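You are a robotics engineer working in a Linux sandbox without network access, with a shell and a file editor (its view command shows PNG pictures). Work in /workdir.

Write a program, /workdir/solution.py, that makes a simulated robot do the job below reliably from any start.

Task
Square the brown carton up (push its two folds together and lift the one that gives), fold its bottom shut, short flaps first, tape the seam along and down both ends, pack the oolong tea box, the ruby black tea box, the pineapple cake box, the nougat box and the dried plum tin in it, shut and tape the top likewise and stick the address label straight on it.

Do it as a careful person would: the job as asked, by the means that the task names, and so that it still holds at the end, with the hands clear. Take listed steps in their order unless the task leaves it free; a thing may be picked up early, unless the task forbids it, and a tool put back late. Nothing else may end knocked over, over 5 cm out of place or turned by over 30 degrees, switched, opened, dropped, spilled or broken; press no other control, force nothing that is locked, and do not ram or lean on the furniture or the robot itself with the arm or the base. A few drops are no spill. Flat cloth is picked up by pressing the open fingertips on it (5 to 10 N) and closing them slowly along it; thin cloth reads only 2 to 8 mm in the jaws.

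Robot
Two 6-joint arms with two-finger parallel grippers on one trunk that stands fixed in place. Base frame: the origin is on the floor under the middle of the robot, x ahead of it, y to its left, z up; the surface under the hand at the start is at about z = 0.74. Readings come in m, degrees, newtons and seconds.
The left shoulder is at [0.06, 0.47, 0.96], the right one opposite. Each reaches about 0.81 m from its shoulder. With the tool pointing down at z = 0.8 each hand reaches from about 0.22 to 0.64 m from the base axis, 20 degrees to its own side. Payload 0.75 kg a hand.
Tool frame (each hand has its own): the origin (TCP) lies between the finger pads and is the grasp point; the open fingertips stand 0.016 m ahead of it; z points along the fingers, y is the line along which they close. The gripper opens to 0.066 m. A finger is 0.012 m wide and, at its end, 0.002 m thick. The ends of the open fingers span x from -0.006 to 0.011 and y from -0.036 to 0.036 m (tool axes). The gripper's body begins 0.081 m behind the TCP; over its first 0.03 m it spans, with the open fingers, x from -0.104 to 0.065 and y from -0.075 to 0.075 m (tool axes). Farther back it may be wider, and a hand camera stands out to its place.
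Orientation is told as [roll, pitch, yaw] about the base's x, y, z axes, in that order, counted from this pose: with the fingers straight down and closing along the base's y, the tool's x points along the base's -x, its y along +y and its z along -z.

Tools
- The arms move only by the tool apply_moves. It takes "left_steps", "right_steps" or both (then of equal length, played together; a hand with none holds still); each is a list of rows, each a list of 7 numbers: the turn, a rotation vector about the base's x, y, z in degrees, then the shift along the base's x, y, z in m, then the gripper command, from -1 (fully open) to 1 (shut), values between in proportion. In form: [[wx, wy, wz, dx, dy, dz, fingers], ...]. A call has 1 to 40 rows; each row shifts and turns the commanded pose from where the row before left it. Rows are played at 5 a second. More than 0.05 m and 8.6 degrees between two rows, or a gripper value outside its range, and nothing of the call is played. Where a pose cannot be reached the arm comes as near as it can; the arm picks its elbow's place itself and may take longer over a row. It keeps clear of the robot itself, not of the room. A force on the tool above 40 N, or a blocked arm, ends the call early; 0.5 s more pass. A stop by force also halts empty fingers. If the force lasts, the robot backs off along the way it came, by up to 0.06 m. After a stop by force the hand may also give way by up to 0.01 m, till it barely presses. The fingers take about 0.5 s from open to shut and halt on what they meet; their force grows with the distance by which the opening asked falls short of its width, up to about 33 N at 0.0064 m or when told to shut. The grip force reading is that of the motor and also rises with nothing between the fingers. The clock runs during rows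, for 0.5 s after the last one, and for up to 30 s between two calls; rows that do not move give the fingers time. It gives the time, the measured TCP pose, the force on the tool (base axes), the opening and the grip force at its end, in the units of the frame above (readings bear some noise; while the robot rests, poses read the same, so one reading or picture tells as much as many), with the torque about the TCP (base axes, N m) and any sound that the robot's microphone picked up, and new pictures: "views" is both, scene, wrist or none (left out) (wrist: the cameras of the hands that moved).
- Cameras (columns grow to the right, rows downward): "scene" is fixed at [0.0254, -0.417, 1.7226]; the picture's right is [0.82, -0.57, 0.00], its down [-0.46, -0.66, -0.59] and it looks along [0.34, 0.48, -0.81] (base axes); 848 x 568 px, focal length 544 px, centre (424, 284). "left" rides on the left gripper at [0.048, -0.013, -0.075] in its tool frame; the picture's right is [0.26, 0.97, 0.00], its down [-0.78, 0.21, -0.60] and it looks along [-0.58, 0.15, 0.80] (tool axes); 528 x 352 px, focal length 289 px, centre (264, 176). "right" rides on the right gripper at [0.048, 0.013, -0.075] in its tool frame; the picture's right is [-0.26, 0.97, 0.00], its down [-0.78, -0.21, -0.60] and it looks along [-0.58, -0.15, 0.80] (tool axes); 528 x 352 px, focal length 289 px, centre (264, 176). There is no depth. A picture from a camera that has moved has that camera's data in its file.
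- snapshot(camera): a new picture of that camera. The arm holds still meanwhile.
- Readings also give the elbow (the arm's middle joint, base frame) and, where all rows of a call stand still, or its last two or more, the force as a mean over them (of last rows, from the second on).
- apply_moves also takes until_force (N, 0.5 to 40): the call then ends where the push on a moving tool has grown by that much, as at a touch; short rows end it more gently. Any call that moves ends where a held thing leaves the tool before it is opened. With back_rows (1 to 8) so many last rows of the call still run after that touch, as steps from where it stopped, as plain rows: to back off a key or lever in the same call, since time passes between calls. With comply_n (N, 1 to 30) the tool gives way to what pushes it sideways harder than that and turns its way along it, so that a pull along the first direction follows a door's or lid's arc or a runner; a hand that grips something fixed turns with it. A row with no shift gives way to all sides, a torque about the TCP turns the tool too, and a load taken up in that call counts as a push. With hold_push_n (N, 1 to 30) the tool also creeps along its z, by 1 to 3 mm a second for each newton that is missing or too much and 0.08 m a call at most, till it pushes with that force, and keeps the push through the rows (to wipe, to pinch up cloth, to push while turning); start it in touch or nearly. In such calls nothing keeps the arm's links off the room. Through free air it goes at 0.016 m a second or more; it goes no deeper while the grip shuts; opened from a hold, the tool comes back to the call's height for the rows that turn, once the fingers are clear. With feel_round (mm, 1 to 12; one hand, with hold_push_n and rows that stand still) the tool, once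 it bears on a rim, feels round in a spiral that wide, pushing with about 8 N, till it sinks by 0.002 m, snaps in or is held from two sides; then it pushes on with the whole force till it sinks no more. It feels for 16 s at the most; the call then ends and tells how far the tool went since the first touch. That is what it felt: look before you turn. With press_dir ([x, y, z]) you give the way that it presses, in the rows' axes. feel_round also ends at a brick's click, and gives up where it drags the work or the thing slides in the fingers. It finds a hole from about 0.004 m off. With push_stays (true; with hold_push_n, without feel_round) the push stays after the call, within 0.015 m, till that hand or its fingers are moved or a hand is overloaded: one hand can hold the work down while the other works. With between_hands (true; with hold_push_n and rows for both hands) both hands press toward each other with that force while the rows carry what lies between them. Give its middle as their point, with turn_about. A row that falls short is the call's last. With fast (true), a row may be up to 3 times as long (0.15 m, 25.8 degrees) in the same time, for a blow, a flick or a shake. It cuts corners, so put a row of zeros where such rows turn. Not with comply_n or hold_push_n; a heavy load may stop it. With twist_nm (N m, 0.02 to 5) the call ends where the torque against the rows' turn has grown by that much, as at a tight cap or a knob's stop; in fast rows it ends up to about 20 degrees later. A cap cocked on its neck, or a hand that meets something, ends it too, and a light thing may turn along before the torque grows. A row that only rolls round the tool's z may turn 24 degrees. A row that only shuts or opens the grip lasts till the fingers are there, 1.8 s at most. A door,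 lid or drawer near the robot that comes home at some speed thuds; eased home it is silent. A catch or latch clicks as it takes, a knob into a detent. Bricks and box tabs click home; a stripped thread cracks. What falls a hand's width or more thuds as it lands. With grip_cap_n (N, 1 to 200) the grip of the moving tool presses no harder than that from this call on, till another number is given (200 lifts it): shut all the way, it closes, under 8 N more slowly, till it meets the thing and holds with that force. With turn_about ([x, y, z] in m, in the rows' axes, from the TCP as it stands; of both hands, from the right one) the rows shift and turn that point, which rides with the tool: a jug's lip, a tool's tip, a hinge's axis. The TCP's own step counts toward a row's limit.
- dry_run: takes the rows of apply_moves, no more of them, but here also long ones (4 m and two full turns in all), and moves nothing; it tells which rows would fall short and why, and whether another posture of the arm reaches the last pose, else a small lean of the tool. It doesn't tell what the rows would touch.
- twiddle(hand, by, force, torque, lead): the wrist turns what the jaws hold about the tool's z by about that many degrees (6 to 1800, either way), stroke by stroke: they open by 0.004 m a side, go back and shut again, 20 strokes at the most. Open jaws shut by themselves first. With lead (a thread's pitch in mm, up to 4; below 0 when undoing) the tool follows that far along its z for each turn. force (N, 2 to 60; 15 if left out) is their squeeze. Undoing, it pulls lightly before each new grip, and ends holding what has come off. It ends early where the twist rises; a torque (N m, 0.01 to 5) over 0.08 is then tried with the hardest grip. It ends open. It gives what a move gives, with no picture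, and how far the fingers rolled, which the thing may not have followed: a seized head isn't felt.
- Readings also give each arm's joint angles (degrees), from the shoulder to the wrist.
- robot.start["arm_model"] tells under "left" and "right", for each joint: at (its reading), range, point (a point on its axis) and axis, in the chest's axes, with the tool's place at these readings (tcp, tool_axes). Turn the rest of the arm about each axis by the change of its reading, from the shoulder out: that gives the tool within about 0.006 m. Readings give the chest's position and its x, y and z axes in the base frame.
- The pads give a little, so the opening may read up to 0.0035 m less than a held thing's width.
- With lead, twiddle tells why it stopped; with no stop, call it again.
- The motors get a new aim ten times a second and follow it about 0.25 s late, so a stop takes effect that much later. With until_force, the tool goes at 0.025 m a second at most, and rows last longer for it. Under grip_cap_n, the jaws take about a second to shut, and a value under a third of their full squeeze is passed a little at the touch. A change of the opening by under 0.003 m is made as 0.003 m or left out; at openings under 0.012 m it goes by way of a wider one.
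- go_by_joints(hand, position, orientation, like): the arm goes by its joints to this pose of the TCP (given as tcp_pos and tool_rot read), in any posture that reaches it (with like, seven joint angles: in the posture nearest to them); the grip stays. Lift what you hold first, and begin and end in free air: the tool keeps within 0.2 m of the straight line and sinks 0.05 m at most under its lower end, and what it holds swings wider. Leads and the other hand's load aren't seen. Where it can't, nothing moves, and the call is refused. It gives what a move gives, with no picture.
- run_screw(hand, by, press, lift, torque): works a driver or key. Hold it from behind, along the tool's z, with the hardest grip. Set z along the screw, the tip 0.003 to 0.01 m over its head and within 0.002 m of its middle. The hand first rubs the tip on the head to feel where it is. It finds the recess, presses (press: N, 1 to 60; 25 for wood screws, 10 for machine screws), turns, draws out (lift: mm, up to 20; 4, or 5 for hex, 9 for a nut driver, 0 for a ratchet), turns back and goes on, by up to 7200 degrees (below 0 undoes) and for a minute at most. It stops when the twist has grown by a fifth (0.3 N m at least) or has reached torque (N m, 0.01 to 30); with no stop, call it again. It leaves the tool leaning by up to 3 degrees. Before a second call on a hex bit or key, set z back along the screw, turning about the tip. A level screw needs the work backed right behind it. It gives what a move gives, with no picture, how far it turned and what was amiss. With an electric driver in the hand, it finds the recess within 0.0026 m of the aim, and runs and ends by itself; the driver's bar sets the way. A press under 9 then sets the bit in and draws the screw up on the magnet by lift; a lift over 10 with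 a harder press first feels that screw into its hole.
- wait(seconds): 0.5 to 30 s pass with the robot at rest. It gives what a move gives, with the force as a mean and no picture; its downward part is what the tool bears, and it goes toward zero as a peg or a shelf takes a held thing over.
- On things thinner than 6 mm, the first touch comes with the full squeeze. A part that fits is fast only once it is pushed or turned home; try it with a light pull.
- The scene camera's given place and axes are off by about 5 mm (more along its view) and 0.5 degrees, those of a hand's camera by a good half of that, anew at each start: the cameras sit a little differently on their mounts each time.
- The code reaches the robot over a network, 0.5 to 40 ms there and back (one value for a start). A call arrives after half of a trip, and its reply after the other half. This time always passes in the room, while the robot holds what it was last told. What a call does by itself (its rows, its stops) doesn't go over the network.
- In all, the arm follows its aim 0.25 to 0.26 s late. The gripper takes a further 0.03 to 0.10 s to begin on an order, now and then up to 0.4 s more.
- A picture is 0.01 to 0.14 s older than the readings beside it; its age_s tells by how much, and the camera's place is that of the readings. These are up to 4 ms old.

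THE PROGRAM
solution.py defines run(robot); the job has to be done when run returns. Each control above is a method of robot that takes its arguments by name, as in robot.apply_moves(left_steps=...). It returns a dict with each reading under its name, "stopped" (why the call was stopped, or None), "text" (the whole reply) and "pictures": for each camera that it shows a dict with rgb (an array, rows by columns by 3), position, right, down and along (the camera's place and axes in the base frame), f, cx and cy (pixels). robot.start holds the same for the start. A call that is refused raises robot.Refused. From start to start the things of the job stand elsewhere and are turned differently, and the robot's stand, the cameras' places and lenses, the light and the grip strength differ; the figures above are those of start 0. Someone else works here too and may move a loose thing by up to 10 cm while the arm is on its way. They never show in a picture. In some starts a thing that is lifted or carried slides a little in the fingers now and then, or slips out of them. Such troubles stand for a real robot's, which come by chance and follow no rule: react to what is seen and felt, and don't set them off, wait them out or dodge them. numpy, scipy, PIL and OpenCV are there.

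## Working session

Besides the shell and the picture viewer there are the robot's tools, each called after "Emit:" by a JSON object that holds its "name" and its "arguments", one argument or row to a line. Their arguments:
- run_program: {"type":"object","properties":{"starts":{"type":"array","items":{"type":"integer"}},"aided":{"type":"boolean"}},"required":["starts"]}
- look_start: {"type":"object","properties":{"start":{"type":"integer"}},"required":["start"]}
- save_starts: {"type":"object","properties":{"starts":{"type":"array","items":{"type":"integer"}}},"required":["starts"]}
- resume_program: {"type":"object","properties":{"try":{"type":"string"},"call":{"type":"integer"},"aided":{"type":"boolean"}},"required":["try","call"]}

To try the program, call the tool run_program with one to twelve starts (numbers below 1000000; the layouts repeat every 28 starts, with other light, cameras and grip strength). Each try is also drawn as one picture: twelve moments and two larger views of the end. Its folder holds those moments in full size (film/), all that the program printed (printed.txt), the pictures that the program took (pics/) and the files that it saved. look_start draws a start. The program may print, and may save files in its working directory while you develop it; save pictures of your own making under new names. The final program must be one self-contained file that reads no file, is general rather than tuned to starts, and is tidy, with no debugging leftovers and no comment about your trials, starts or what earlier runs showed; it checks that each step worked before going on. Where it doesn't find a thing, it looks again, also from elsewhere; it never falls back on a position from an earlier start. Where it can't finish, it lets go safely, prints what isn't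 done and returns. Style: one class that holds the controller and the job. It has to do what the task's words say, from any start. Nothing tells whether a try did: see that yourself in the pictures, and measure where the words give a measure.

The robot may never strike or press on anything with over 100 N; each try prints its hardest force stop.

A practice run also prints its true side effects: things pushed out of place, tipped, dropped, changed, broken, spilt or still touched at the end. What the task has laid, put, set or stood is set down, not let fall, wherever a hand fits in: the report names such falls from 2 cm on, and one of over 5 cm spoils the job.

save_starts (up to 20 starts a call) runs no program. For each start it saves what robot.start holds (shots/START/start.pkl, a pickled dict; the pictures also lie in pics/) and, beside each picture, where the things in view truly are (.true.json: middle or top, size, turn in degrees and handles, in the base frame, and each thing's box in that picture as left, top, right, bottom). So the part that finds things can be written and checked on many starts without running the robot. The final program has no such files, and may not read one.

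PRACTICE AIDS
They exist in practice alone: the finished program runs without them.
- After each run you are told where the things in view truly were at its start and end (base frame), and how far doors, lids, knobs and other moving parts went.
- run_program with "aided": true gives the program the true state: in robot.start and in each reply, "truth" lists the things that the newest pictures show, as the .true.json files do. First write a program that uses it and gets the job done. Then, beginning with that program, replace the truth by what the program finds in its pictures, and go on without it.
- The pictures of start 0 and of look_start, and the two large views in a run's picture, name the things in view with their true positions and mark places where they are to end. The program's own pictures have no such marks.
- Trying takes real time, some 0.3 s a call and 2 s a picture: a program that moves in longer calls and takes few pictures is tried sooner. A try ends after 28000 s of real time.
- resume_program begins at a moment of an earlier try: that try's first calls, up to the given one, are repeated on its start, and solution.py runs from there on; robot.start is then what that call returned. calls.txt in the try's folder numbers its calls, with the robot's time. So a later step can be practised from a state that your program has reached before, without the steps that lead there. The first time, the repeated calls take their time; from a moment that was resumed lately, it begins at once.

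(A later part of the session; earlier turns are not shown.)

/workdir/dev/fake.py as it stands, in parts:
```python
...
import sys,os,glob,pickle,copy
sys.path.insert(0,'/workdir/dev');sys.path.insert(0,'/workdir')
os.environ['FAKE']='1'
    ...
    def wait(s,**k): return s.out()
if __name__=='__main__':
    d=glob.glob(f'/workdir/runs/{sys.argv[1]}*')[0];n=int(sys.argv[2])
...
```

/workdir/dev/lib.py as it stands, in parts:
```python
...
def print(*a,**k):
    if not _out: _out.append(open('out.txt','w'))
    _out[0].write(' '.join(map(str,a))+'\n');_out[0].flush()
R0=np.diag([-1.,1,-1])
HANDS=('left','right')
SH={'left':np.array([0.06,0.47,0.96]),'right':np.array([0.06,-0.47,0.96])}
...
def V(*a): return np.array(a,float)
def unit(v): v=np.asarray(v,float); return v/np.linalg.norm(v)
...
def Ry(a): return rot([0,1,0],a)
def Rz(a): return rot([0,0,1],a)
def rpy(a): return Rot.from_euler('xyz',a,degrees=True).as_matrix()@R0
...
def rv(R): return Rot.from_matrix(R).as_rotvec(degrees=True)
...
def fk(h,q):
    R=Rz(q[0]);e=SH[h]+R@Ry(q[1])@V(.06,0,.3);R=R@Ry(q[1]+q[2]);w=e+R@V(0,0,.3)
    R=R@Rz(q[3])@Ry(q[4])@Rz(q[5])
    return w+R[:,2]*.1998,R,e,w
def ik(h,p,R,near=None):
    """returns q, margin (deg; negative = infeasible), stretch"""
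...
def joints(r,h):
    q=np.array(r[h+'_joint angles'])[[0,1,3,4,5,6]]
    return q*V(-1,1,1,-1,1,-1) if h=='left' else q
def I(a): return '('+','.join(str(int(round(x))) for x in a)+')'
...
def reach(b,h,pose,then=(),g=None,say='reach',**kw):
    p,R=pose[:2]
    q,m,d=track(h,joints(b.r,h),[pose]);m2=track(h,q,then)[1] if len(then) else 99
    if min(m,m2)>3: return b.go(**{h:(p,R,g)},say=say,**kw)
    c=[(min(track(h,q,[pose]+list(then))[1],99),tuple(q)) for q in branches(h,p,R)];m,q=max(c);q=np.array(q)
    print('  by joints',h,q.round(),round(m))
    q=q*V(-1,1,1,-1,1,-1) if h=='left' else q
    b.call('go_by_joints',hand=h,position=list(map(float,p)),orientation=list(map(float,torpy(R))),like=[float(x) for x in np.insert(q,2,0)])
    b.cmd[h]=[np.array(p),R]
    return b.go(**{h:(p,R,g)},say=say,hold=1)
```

View /workdir/v/m.png

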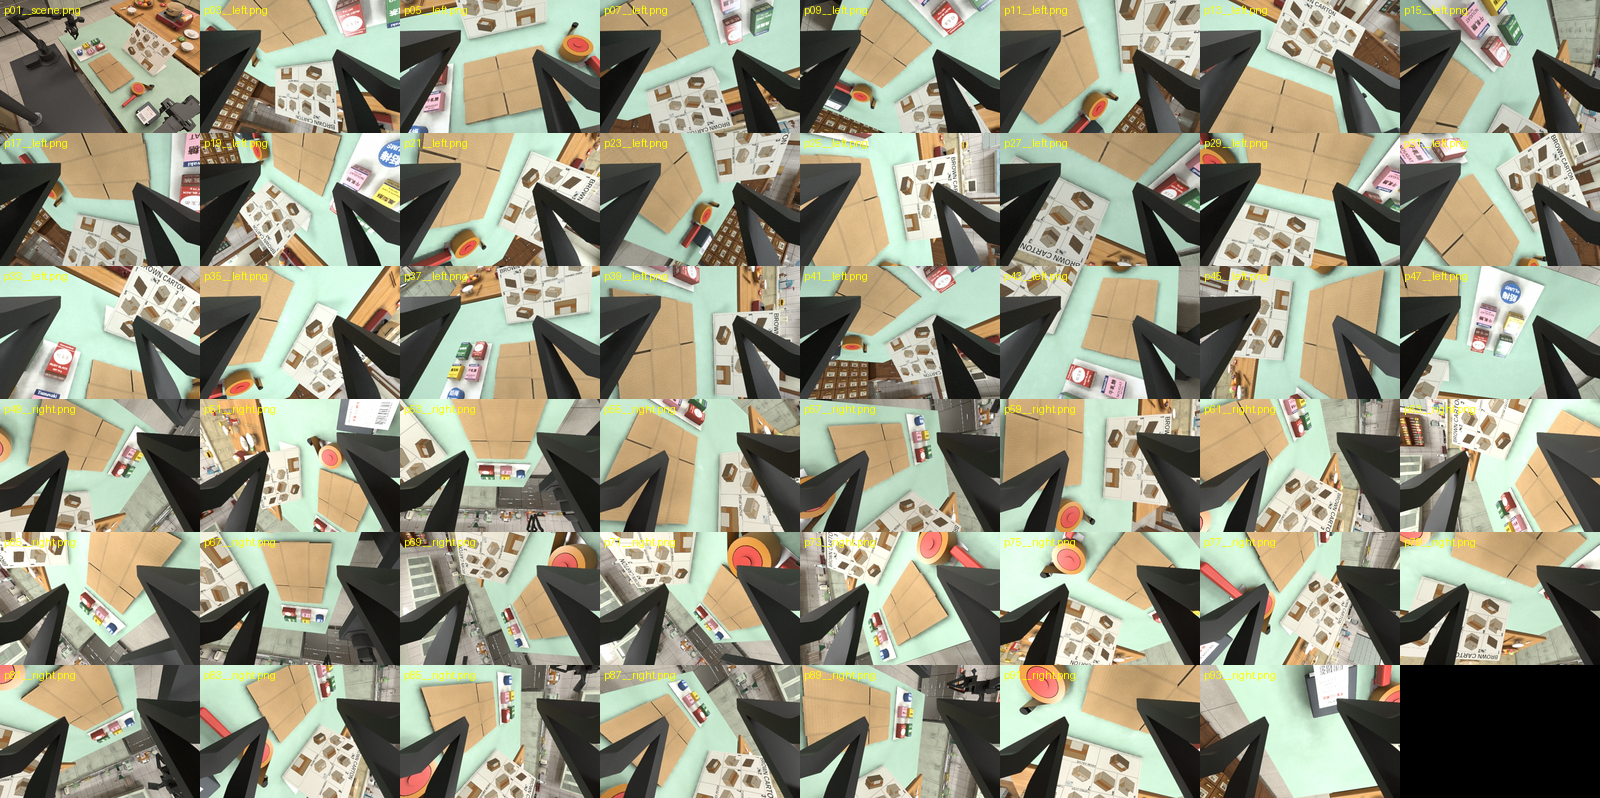

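```bash
cd /workdir; cat > dev/sfm.py <<'E'
import sys,glob,pickle,cv2,numpy as np
sys.path.insert(0,'/workdir/dev')
from lib import *
from builtins import print
from scipy.sparse.csgraph import connected_components
import scipy.sparse as sp
def load(run):
    fs=sorted(glob.glob(f'/workdir/runs/{run}*/p[0-9]*.pkl'),key=lambda f:int(f.split('/')[-1][1:].split('_')[0]))
    D=[]
    for f in fs:
        d=pickle.load(open(f,'rb'));d['cam']=f[:-4].split('_')[-1];p=d['pic'];d['R']=np.column_stack([p['right'],p['down'],p['along']]);d['t']=np.array(p['position']);D.append(d)
    return D
def feats(D):
    sift=cv2.SIFT_create(1500,contrastThreshold=.02)
    mask={}
    for h in HANDS:
        g=np.percentile([d['pic']['rgb'].max(2) for d in D if d['cam']==h],80,axis=0)
        mask[h]=cv2.erode((g>130).astype(np.uint8),np.ones((11,11)))
    for d in D:
        g=cv2.cvtColor(d['pic']['rgb'],cv2.COLOR_RGB2GRAY);k,f=sift.detectAndCompute(g,mask.get(d['cam']))
        p=d['pic'];d['uv']=(np.array([x.pt for x in k])+.25-[p['cx'],p['cy']])/p['f'];d['des']=np.sqrt(f/f.sum(1,keepdims=True))
def rays(d,uv):
    v=np.c_[uv,np.ones(len(uv))]@d['R'].T;return v/np.linalg.norm(v,axis=1,keepdims=True)
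def match(D):
    M=[]
    for i,a in enumerate(D):
        for j in range(i):
            b=D[j];S=a['des']@b['des'].T;k=S.argmax(1);s1=S[np.arange(len(k)),k];back=S.argmax(0)[k]==np.arange(len(k));S[np.arange(len(k)),k]=0
            ok=back&((1-s1)<.6*(1-S.max(1)));ia=np.where(ok)[0];ib=k[ok]
            if len(ia)<14: continue
            ra,rb=rays(a,a['uv'][ia]),rays(b,b['uv'][ib]);nn=np.cross(ra,unit(b['t']-a['t']));nn/=np.linalg.norm(nn,axis=1,keepdims=True)
            ok=np.abs((nn*rb).sum(1))<.2;ia,ib=ia[ok],ib[ok]
            if len(ia)<14: continue
            E,m=cv2.findEssentialMat(a['uv'][ia],b['uv'][ib],np.eye(3),cv2.RANSAC,.999,1./289)
            if E is None or m.sum()<14: continue
            m=m.ravel()>0;M.append((i,j,ia[m],ib[m]))
    return M
def tracks(D,M):
    off=np.cumsum([0]+[len(d['uv']) for d in D])
    a=np.concatenate([off[i]+x for i,j,x,y in M]);b=np.concatenate([off[j]+y for i,j,x,y in M])
    n,lab=connected_components(sp.coo_matrix((np.ones(len(a)),(a,b)),shape=(off[-1],)*2),directed=False)
    cam=np.repeat(np.arange(len(D)),np.diff(off));uv=np.concatenate([d['uv'] for d in D])
    keep=np.bincount(lab)[lab]>=3
    lab=np.unique(lab[keep],return_inverse=True)[1]
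    return cam[keep],lab,uv[keep]
def triang(R,t,cam,lab,uv,w=None):
    v=np.einsum('nij,nj->ni',R[cam],np.c_[uv,np.ones(len(uv))]);v/=np.linalg.norm(v,axis=1,keepdims=True)
    P=np.eye(3)-v[:,:,None]*v[:,None,:]
    if w is not None: P=P*w[:,None,None]
    A=np.zeros((lab.max()+1,3,3));b=np.zeros((lab.max()+1,3));np.add.at(A,lab,P);np.add.at(b,lab,np.einsum('nij,nj->ni',P,t[cam]))
    return np.linalg.solve(A+1e-9*np.eye(3),b[...,None])[...,0]
def skew(v):
    S=np.zeros(v.shape[:-1]+(3,3));S[...,0,1]=-v[...,2];S[...,0,2]=v[...,1];S[...,1,0]=v[...,2];S[...,1,2]=-v[...,0];S[...,2,0]=-v[...,1];S[...,2,1]=v[...,0];return S
def ba(D,cam,lab,uv):
    R0_=np.array([d['R'] for d in D]);t0=np.array([d['t'] for d in D]);R=R0_.copy();t=t0.copy();n=len(D)
    f=np.array([d['pic']['f'] for d in D])[cam]
    X=triang(R,t,cam,lab,uv);m=len(X)
    for it,sc in enumerate([20,20,10,10,5,5,3,2,2,1,1,1,.7,.7,.7,.7,.7,.7]):
        d=X[lab]-t[cam];c=np.einsum('nji,nj->ni',R[cam],d);z=np.maximum(c[:,2],.05);r=(c[:,:2]/z[:,None]-uv)*f[:,None]
        e=np.linalg.norm(r,axis=1);w=1/(1+(e/sc)**2)**2*(c[:,2]>.05)/max(sc,.5)**2
        Jc=np.zeros((len(z),2,3));Jc[:,0,0]=Jc[:,1,1]=1/z;Jc[:,:,2]=-c[:,:2]/z[:,None]**2;JX=Jc@R[cam].transpose(0,2,1)*f[:,None,None]
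        JC=np.concatenate([-JX,JX@skew(d)],2)
        U=np.zeros((n,6,6));Vv=np.zeros((m,3,3));gc=np.zeros((n,6));gp=np.zeros((m,3));W=np.zeros((m,n,6,3))
        wJ=JC.transpose(0,2,1)*w[:,None,None];wX=JX.transpose(0,2,1)*w[:,None,None]
        np.add.at(U,cam,wJ@JC);np.add.at(Vv,lab,wX@JX);np.add.at(gc,cam,(wJ@r[...,None])[...,0]);np.add.at(gp,lab,(wX@r[...,None])[...,0]);np.add.at(W,(lab,cam),wJ@JX)
        pw=np.r_[[1/.02**2]*3,[1/.1**2]*3];U+=np.diag(pw);gc+=pw*np.c_[t-t0,Rot.from_matrix(R@R0_.transpose(0,2,1)).as_rotvec()]
        Vi=np.linalg.inv(Vv+np.eye(3)*(10+1e-5*np.trace(Vv,axis1=1,axis2=2))[:,None,None]);W=W.reshape(m,n*6,3);Y=W@Vi
        S=-Y.transpose(1,0,2).reshape(n*6,-1)@W.transpose(1,0,2).reshape(n*6,-1).T
        for i in range(n): S[6*i:6*i+6,6*i:6*i+6]+=U[i]
        dc=-np.linalg.solve(S,gc.ravel()-np.einsum('mij,mj->i',Y,gp));X=X-np.einsum('mij,mj->mi',Vi,gp+np.einsum('mij,i->mj',W,dc))
        dc=dc.reshape(n,6);t=t+dc[:,:3];R=Rot.from_rotvec(dc[:,3:]).as_matrix()@R
    print('median px',np.median(e),'inl',(e<1.5).mean(),len(e),m)
    return R,t,X,np.bincount(cam,e<1.5,n),np.sqrt(np.diag(np.linalg.inv(S))).reshape(n,6)
if __name__=='__main__':
    D=load(sys.argv[1]);feats(D);M=match(D);print(len(M),'pairs');cam,lab,uv=tracks(D,M)
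    R,t,X,cnt,sd=ba(D,cam,lab,uv)
    out=[dict(cam=d['cam'],r=d['r'],R0=d['R'],t0=d['t'],R=R[i],t=t[i],n=cnt[i]) for i,d in enumerate(D)]
    pickle.dump((out,X),open(f'/workdir/dev/sfm_{sys.argv[1]}.pkl','wb'))
    for o in out[:12]+out[47:55]: print(o['cam'],int(o['n']),I((o['t']-o['t0'])*1000),rv(o['R']@o['R0'].T).round(1))
E
time python3 dev/sfm.py 036
```

```text
3440 pairs
median px 0.7783560334026305 inl 0.5738301806286445 35155 2964
scene 170 (10,21,-31) [0.4 0.4 0.2]
left 166 (4,-10,-1) [-0.6 -1.2 -0.3]
left 287 (-2,-17,4) [ 0.9 -0.8  0.6]
left 243 (1,-14,2) [ 0.2 -1.2  0.8]
left 156 (-7,-5,-5) [-0.7  0.4 -1.9]
left 209 (-8,-21,-1) [ 0.2 -1.8 -1.1]
left 283 (3,-11,2) [-0.9 -0.9 -0.9]
left 125 (-10,-16,-4) [-0.4 -1.6 -0.8]
left 209 (-3,-18,-2) [ 0.4 -1.6 -0.4]
left 170 (1,-1,2) [-1.3 -0.8 -0.3]
left 129 (-10,-15,4) [-1.4 -0.2 -0.8]
left 219 (-4,-22,3) [-0.8 -0.3 -1.7]
right 0 (0,0,0) [ 0. -0. -0.]
right 168 (3,1,3) [ 1.   1.2 -0.2]
right 219 (3,8,6) [ 1.4  1.2 -0. ]
right 160 (-1,18,-6) [ 1.5  1.7 -0.2]
right 256 (-4,14,1) [ 2.1 -0.   0.7]
right 220 (-4,7,5) [ 1.9  1.2 -0.3]
right 334 (4,16,5) [ 1.6 -1.  -0.6]
right 162 (3,-3,5) [ 1.1  1.  -0.3]
real	0m26.268s
user	0m49.283s
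sys	0m0.642s
```

```bash
cd /workdir; cat > dev/errfit.py <<'E'
import sys,pickle,numpy as np
sys.path.insert(0,'/workdir/dev')
from lib import *
from builtins import print
def chain(h,q):
    R1=Rz(q[0]);e=SH[h]+R1@Ry(q[1])@V(.06,0,.3);R3=R1@Ry(q[1]+q[2]);w=e+R3@V(0,0,.3);R4=R3@Rz(q[3]);R6=R4@Ry(q[4])@Rz(q[5])
    ax=np.array([Z,R1[:,1],R1[:,1],R3[:,2],R4[:,1],R6[:,2]]);pt=np.array([SH[h],SH[h],e,w,w,w])
    return ax,pt,w+R6[:,2]*.1998,R6,e,w
def grav(h,q):
    ax,pt,p,R,e,w=chain(h,q)
    ms=[(1,(SH[h]+e)/2,.8),(2,(e+w)/2,.8),(4,w+R[:,2]*.04,.4),(5,w+R[:,2]*.095-R[:,0]*.012,.6)]
    return np.array([sum(np.cross(c-pt[j],-Z*9.8*m)@ax[j] for k,c,m in ms if k>=j) for j in range(6)])
out,X=pickle.load(open(f'/workdir/dev/sfm_{sys.argv[1]}.pkl','rb'))
prev={}
for o in out:
    if o['cam']!='scene':
        o['q']=joints(o['r'],o['cam']);o['dq']=o['q']-prev.get(o['cam'],o['q']);prev[o['cam']]=o['q']
O=[o for o in out if o['cam']!='scene' and o['n']>50]
def sk(v): return np.array([[0,-v[2],v[1]],[v[2],0,-v[0]],[-v[1],v[0],0]])
def fit(feat,name,show=False):
    nf=len(feat(O[0])[0]);A=[];y=[];T=[]
    for o in O:
        h=o['cam'];ax,pt,p,R,e,w=chain(h,o['q']);t=o['t0']
        J=np.r_[np.cross(ax,t-pt).T,ax.T]
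        G=np.zeros((6,7));G[:3,:3]=np.eye(3);G[:3,3:6]=-sk(t-V(.5,0,.8));G[3:,3:6]=np.eye(3);G[:3,6]=t-V(.5,0,.8)
        Mo=np.zeros((6,6));Mo[:3,:3]=R;Mo[3:,3:]=R
        B=np.c_[Mo,J@feat(o)];Zr=np.zeros_like(B)
        A.append(np.c_[G,B,Zr] if h=='left' else np.c_[G,Zr,B]);y.append(np.r_[o['t']-t,np.radians(rv(o['R']@o['R0'].T))])
        Tm=np.eye(6);Tm[:3,3:]=-sk(p-t);T.append(Tm)
    A=np.array(A);y=np.array(y);T=np.array(T);W=V(1,1,1,.3,.3,.3)/.002
    pr=np.r_[[.05]*7,np.tile(np.r_[[.003]*3,[.005]*3,[.05]*nf],2)]
    w=np.ones(len(O))
    for it in range(5):
        AA=(A*W[:,None]*w[:,None,None]).reshape(-1,A.shape[2]);x=np.linalg.solve(AA.T@AA+np.diag(1/pr**2),AA.T@(y*W*w[:,None]).ravel())
        r=y-A@x;w=1/np.sqrt(1+((r*W)**2).mean(1)/2)
    rt=np.einsum('nij,nj->ni',T,r);e=np.linalg.norm(rt[:,:3],axis=1)*1000
    print(name,'tip mm med %.1f p90 %.1f'%(np.median(e),np.percentile(e,90)),'rot med %.2f'%np.degrees(np.median(np.linalg.norm(r[:,3:],axis=1))))
    if show:
        print(' G',(x[:3]*1000).round(1),np.degrees(x[3:6]).round(2),x[6].round(3))
        for k,h in enumerate(HANDS):
            z=x[7+k*(6+nf):7+(k+1)*(6+nf)];print(' ',h,'mount',(z[:3]*1000).round(1),np.degrees(z[3:6]).round(2));print(np.degrees(z[6:]).reshape(-1,6).round(2))
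    return r,x
for o in O: o['g']=grav(o['cam'],o['q'])
E6=np.eye(6)
fit(lambda o:E6*0,'none')
r,x=fit(lambda o:E6,'offsets',True)
fit(lambda o:np.c_[E6,np.diag(o['g'])],'+flex',True)
fit(lambda o:np.c_[E6,np.diag(o['g']),np.diag(np.tanh(o['g']/.03))],'+lash g',True)
fit(lambda o:np.c_[E6,np.diag(o['g']),np.diag(np.tanh(o['g']/.03)),np.diag(np.tanh(o['dq']/2))],'+lash dir',True)
fit(lambda o:np.c_[E6,np.diag(o['g']),np.diag(np.sin(np.radians(o['q']))),np.diag(np.cos(np.radians(o['q'])))],'+sin',True)
E
python3 dev/errfit.py 036
```

```text
none tip mm med 3.8 p90 6.3 rot med 1.31
offsets tip mm med 1.3 p90 2.7 rot med 0.35
 G [-12.2   9.1  11.4] [0.22 0.48 0.51] -0.043
  left mount [-4.3  2.4  2.2] [ 0.03  0.37 -0.01]
[[-0.76 -0.39  0.06  0.21 -1.79  0.08]]
  right mount [ 1.2 -0.3 -2.9] [ 0.38  0.03 -0.01]
[[-1.39 -0.41  0.22  2.05  0.57 -1.05]]
+flex tip mm med 1.2 p90 2.7 rot med 0.33
 G [-11.4   8.8  12.1] [0.22 0.36 0.49] -0.043
  left mount [-4.3  2.4  2.3] [ 0.06  0.4  -0.01]
[[-0.78 -0.45 -0.19  0.21 -1.81  0.04]
 [ 0.    0.01  0.08  0.37  0.2   1.32]]
  right mount [ 1.2 -0.5 -2.7] [ 0.35  0.05 -0.  ]
[[-1.34 -0.32 -0.14  2.08  0.53 -1.  ]
 [ 0.   -0.01  0.09  0.05  0.09  0.17]]
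+lash g tip mm med 1.3 p90 2.7 rot med 0.33
 G [-11.3   8.9  12.1] [0.22 0.35 0.5 ] -0.043
  left mount [-4.4  2.4  2.4] [ 0.06  0.4  -0.01]
[[-0.78 -0.22 -0.16  0.21 -1.79  0.05]
 [ 0.    0.01  0.11  0.14  0.54 -0.37]
 [ 0.   -0.22 -0.16  0.12 -0.08  0.14]]
  right mount [ 1.2 -0.5 -2.8] [ 0.34  0.05 -0.  ]
[[-1.35 -0.16 -0.07  2.08  0.54 -0.99]
 [ 0.   -0.01  0.09 -0.01  0.15  0.04]
 [ 0.   -0.16 -0.07  0.02 -0.02  0.01]]
+lash dir tip mm med 1.1 p90 2.1 rot med 0.22
 G [-11.2   8.4  11.9] [0.23 0.32 0.48] -0.04
  left mount [-4.1  2.4  1.9] [ 0.08  0.38 -0.01]
[[-0.78 -0.13 -0.19  0.14 -1.91 -0.03]
 [ 0.    0.    0.13 -0.32  0.25 -0.19]
 [ 0.   -0.13 -0.19  0.06 -0.01  0.  ]
 [-0.16 -0.1  -0.15 -0.31 -0.13 -0.19]]
  right mount [ 0.8 -0.4 -2.5] [ 0.3   0.09 -0.  ]
[[-1.26 -0.05  0.02  2.04  0.44 -0.9 ]
 [ 0.   -0.03  0.04 -0.15  0.24 -0.62]
 [ 0.   -0.05  0.02 -0.01 -0.    0.02]
 [-0.12 -0.1  -0.17 -0.25 -0.12 -0.15]]
+sin tip mm med 1.1 p90 2.3 rot med 0.29
 G [-11.2   8.3  12.1] [0.22 0.3  0.49] -0.039
  left mount [-4.2  2.4  1.4] [ 0.08  0.44 -0.01]
[[-0.53 -0.56  0.41  0.14 -2.03 -0.25]
 [ 0.    0.1  -0.09  0.2   0.14 -0.14]
 [-0.17 -1.26  0.3   0.01 -0.17 -0.07]
 [-0.48 -0.16  0.6   0.08  0.23  0.38]]
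  right mount [ 0.6 -0.3 -2.7] [ 0.32  0.09 -0.01]
[[-0.87  0.39  0.37  2.15  0.16 -1.04]
 [ 0.   -0.07 -0.04 -0.14 -0.01  0.61]
 [-0.46 -0.15  0.11 -0.12  0.1  -0.12]
 [-0.22 -0.17  0.54 -0.06  0.35  0.01]]
```

```bash
cd /workdir; cat > /tmp/a.py <<'E'
import sys,pickle,glob; sys.path.insert(0,'/workdir/dev')
from lib import *
from builtins import print
import re
sys.argv=['','036']
exec(open('/workdir/dev/errfit.py').read().split("out,X=")[0])
# servo error in joint space from all hist files
rows=[]
for f in sorted(glob.glob('/workdir/runs/0[23]*/hist.pkl')):
    H=pickle.load(open(f,'rb'));last={}
    for x in H:
        for h in HANDS:
            r=x['r'];q=joints(r,h);p,R,_,_=fk(h,q)
            qr=ik(h,np.array(r[h+'_tcp_pos']),rpy(r[h+'_tool_rot']),q)[0]
            qc,m,d=ik(h,*x['cmd'][h],q)
            if h in last and np.abs(qc-last[h]).max()>3 and np.linalg.norm(r[h+'_force'])<9 and d<.59 and np.abs(qc-qr).max()>.01 and abs(q[4])>20:
                rows.append((h,qr-qc,qc-last[h],grav(h,q),np.linalg.norm(p-r[h+'_tcp_pos']),qr-q))
            last[h]=qc
print(len(rows),'fk err mm',np.percentile([r[4] for r in rows],[50,95])*1000, np.abs([r[5] for r in rows]).mean(0))
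for h in HANDS:
    e=np.array([r[1] for r in rows if r[0]==h]);d=np.array([r[2] for r in rows if r[0]==h]);g=np.array([r[3] for r in rows if r[0]==h])
    for j in range(6):
        ok=np.abs(d[:,j])>3;A=np.c_[np.sign(d[ok,j]),g[ok,j],np.ones(ok.sum())];x=np.linalg.lstsq(A,e[ok,j],rcond=None)[0]
        print(h,j,ok.sum(),x.round(2),'sd',e[ok,j].std().round(2),'->',(e[ok,j]-A@x).std().round(2),np.median(np.abs(e[ok,j]-A@x)).round(2),'g',g[:,j].mean().round(1))
E
cd /tmp; python3 a.py
```

```text
117 fk err mm [0.5844 0.9438] [0.0316 0.0945 0.1123 0.0664 0.0639 0.0748]
left 0 33 [-0.28  0.    0.03] sd 0.59 -> 0.52 0.2 g 0.0
left 1 46 [-1.06  0.13 -0.6 ] sd 1.9 -> 1.59 0.58 g 7.2
left 2 53 [-0.65 -1.79  7.58] sd 1.39 -> 0.83 0.51 g 3.9
left 3 35 [-0.41 -0.03  0.22] sd 0.73 -> 0.61 0.31 g 0.2
left 4 48 [-0.34  1.5  -0.04] sd 0.9 -> 0.73 0.35 g 0.2
left 5 49 [-0.42 12.99 -0.17] sd 0.84 -> 0.7 0.38 g 0.0
right 0 32 [-0.64  0.   -0.3 ] sd 1.59 -> 1.46 0.39 g 0.0
right 1 38 [-1.21  0.27 -1.28] sd 3.24 -> 3.06 0.82 g 7.2
right 2 44 [-0.39 -0.12  1.08] sd 1.37 -> 1.32 0.62 g 3.9
right 3 38 [-1.63 -7.78 -0.19] sd 9.98 -> 9.56 2.46 g -0.2
right 4 49 [-0.23 -0.13  0.1 ] sd 0.9 -> 0.86 0.66 g 0.1
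right 5 49 [  -2.47 -141.19    1.47] sd 10.27 -> 9.63 3.3 g 0.0
```

```bash
cd /workdir; cat > /tmp/a.py <<'E'
import sys,pickle,glob; sys.path.insert(0,'/workdir/dev')
from lib import *
from builtins import print
import re,ast
exec(open('/workdir/dev/errfit.py').read().split("out,X=")[0])
rows=[];last={}
for blk in open('/workdir/runs/036_start0/log.txt').read().split('--- ')[1:]:
    L=blk.split('\n')
    if 'go_by_joints' not in L[0]: continue
    k=ast.literal_eval(L[0][L[0].index('{'):]);h=k['hand']
    r={l.split(': ')[0]:ast.literal_eval(l.split(': ')[1]) for l in L[1:] if l.startswith(h+'_')}
    q=joints(r,h);qr=ik(h,np.array(r[h+'_tcp_pos']),rpy(r[h+'_tool_rot']),q)[0];qc=ik(h,np.array(k['position']),rpy(k['orientation']),q)[0]
    if h in last: rows.append((h,qr-qc,qc-last[h],grav(h,q),q,r[h+'_force']))
    last[h]=qc
for h in HANDS:
    e,d,g,q,F=[np.array([r[i] for r in rows if r[0]==h]) for i in (1,2,3,4,5)]
    for j in range(6):
        ok=np.abs(d[:,j])>4;A=np.c_[np.sign(d[ok,j]),g[ok,j],g[ok,j]*np.sign(d[ok,j]),np.ones(ok.sum())];x=np.linalg.lstsq(A,e[ok,j],rcond=None)[0]
        print(h,j,ok.sum(),x.round(2),'sd',e[ok,j].std().round(2),'->',(e[ok,j]-A@x).std().round(2),'g',g[:,j].mean().round(1),g[:,j].std().round(1),'up',e[d[:,j]>4,j].mean().round(2),'dn',e[d[:,j]<-4,j].mean().round(2))
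E
cd /tmp; python3 a.py
```

```text
left 0 41 [-0.24  0.    0.   -0.01] sd 0.25 -> 0.08 g 0.0 0.0 up -0.24 dn 0.23
left 1 39 [-0.45  0.17 -0.09  0.02] sd 0.82 -> 0.11 g 5.8 1.4 up 0.11 dn 1.69
left 2 39 [-0.96  0.01  0.11  0.3 ] sd 0.54 -> 0.15 g 4.0 0.3 up -0.16 dn 0.88
left 3 39 [-0.32  0.55  0.04  0.02] sd 0.47 -> 0.15 g -0.2 0.4 up -0.51 dn 0.33
left 4 39 [-0.24  0.48  0.21  0.02] sd 0.34 -> 0.17 g -0.0 0.2 up -0.29 dn 0.26
left 5 39 [-0.29  3.19  1.44 -0.01] sd 0.39 -> 0.23 g 0.0 0.0 up -0.3 dn 0.29
right 0 37 [-0.22  0.    0.   -0.  ] sd 0.24 -> 0.09 g 0.0 0.0 up -0.22 dn 0.22
right 1 40 [-0.43  0.14 -0.09  0.19] sd 0.86 -> 0.1 g 5.9 1.8 up 0.15 dn 1.77
right 2 43 [-0.53 -0.02  0.01  0.43] sd 0.52 -> 0.17 g 4.1 0.3 up -0.13 dn 0.86
right 3 39 [-0.36  0.52  0.08 -0.03] sd 0.51 -> 0.24 g -0.2 0.3 up -0.55 dn 0.28
right 4 37 [-0.29  0.46  0.24  0.04] sd 0.36 -> 0.17 g 0.1 0.2 up -0.26 dn 0.35
right 5 41 [-0.3   1.66  1.92  0.04] sd 0.44 -> 0.29 g 0.0 0.0 up -0.26 dn 0.34
```

```bash
cd /workdir; python3 - <<'E'
import pickle,numpy as np
for s in range(0,28,3):
    d=pickle.load(open(f'shots/{s}/start.pkl','rb'));m=d['arm_model']
    print(s,d['chest position'],m['left']['point'][1],m['right']['point'][1],m['left']['range'][1:],d['left_tcp_pos'],d['right_tcp_pos'],[ (k,round(v['f'])) for k,v in d['pictures'].items()],np.round(d['pictures']['scene']['position'],2))
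E
grep -h "stopped\|out of reach" runs/0*/log.txt | sed 's/[0-9.]\+/N/g' | sort | uniq -c | sort -rn | head -30 | cut -c1-330
```

```text
0 [-0.0, -0.0003, 0.9601] [0.06, 0.47, 0.0] [0.06, -0.47, 0.0] [[-104.0, 70.0], [0.0, 0.0], [2.0, 178.0], [-175.0, 175.0], [-105.0, 126.0], [-175.0, 175.0]] [0.3024, 0.376, 1.0243] [0.3963, -0.471, 1.0364] [('scene', 544), ('right', 289), ('left', 289)] [ 0.03 -0.42  1.72]
3 [0.0001, 0.0, 0.96] [0.06, 0.47, 0.0] [0.06, -0.47, 0.0] [[-104.0, 70.0], [0.0, 0.0], [2.0, 178.0], [-175.0, 175.0], [-105.0, 126.0], [-175.0, 175.0]] [0.4046, 0.4076, 1.0964] [0.2895, 0.0092, 0.9922] [('scene', 780), ('right', 289), ('left', 289)] [0.05 1.44 1.77]
6 [0.0002, -0.0, 0.9601] [0.06, 0.47, 0.0] [0.06, -0.47, 0.0] [[-104.0, 70.0], [0.0, 0.0], [2.0, 178.0], [-175.0, 175.0], [-105.0, 126.0], [-175.0, 175.0]] [0.333, 0.2535, 1.0901] [0.3511, -0.0476, 1.0314] [('scene', 600), ('right', 289), ('left', 289)] [ 0.17 -0.89  1.49]
9 [0.0001, 0.0, 0.9601] [0.06, 0.47, 0.0] [0.06, -0.47, 0.0] [[-104.0, 70.0], [0.0, 0.0], [2.0, 178.0], [-175.0, 175.0], [-105.0, 126.0], [-175.0, 175.0]] [0.3626, 0.3827, 1.1094] [0.3539, -0.0064, 0.9918] [('scene', 500), ('right', 289), ('left', 289)] [ 0.26 -0.54  1.68]
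12 [0.0001, -0.0001, 0.96] [0.06, 0.47, 0.0] [0.06, -0.47, 0.0] [[-104.0, 70.0], [0.0, 0.0], [2.0, 178.0], [-175.0, 175.0], [-105.0, 126.0], [-175.0, 175.0]] [0.3253, 0.3422, 1.1046] [0.288, 0.0284, 0.9912] [('scene', 643), ('right', 289), ('left', 289)] [0.47 0.68 1.7 ]
15 [0.0, -0.0, 0.9601] [0.06, 0.47, 0.0] [0.06, -0.47, 0.0] [[-104.0, 70.0], [0.0, 0.0], [2.0, 178.0], [-175.0, 175.0], [-105.0, 126.0], [-175.0, 175.0]] [0.3483, 0.3134, 1.016] [0.3532, -0.0165, 0.9913] [('scene', 780), ('right', 289), ('left', 289)] [-0.65 -0.77  2.16]
18 [0.0, 0.0002, 0.96] [0.06, 0.47, 0.0] [0.06, -0.47, 0.0] [[-104.0, 70.0], [0.0, 0.0], [2.0, 178.0], [-175.0, 175.0], [-105.0, 126.0], [-175.0, 175.0]] [0.4035, 0.3302, 1.0339] [0.3524, -0.0336, 0.9926] [('scene', 579), ('right', 289), ('left', 289)] [0.19 0.55 1.76]
21 [-0.0001, -0.0, 0.9601] [0.06, 0.47, 0.0] [0.06, -0.47, 0.0] [[-104.0, 70.0], [0.0, 0.0], [2.0, 178.0], [-175.0, 175.0], [-105.0, 126.0], [-175.0, 175.0]] [0.3476, 0.3773, 1.0258] [0.2884, 0.0247, 0.9919] [('scene', 718), ('right', 289), ('left', 289)] [0.37 0.85 1.41]
24 [-0.0, -0.0, 0.9601] [0.06, 0.47, 0.0] [0.06, -0.47, 0.0] [[-104.0, 70.0], [0.0, 0.0], [2.0, 178.0], [-175.0, 175.0], [-105.0, 126.0], [-175.0, 175.0]] [0.3874, 0.453, 1.016] [0.2889, 0.0165, 0.9922] [('scene', 780), ('right', 289), ('left', 289)] [-0.2   1.36  1.94]
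27 [0.0, 0.0002, 0.96] [0.06, 0.47, 0.0] [0.06, -0.47, 0.0] [[-104.0, 70.0], [0.0, 0.0], [2.0, 178.0], [-175.0, 175.0], [-105.0, 126.0], [-175.0, 175.0]] [0.2941, 0.3334, 1.095] [0.2873, 0.0367, 0.9917] [('scene', 449), ('right', 289), ('left', 289)] [ 0.44 -0.49  1.68]
     11 right hand out of reach, approached as far as the arm can: row N (row N: joint N at its end (N is at the shoulder); short by N m and N degrees)
     10 stopped in row N (right hand): the force on the tool changed by as much as was asked; the commanded pose now lies on the row's line, as far along as the tool got
      9 left hand out of reach, approached as far as the arm can: row N (row N: joint N at its end (N is at the shoulder); short by N m and N degrees)
      8 stopped in row N (left hand): the force on the tool changed by as much as was asked; the commanded pose now lies on the row's line, as far along as the tool got
      4 stopped in row N (right hand): the force on the tool passed its limit at N N (the readings are from after the stop); the commanded pose is now the measured one
      2 stopped in row N (left hand): the force on the tool passed its limit at N N (the readings are from after the stop); the commanded pose is now the measured one
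      2 left hand out of reach, approached as far as the arm can: row N (row N: the arm is stretched; short by N m and N degrees)
      1 stopped in row N (right hand): the held thing left the tool; the commanded pose is now the measured one
      1 stopped in row N (right hand): the arm was blocked (hand on something outside); the commanded pose is now the measured one
      1 right hand out of reach, approached as far as the arm can: row N (row N: the arm is stretched; short by N m and N degrees)
      1 left hand out of reach, approached as far as the arm can: row N (row N: the arm would meet the robot's body; short by N m and N degrees)
      1 left hand out of reach, approached as far as the arm can: row N (row N: the arm can't take that pose from this posture; short by N m and N degrees)
```

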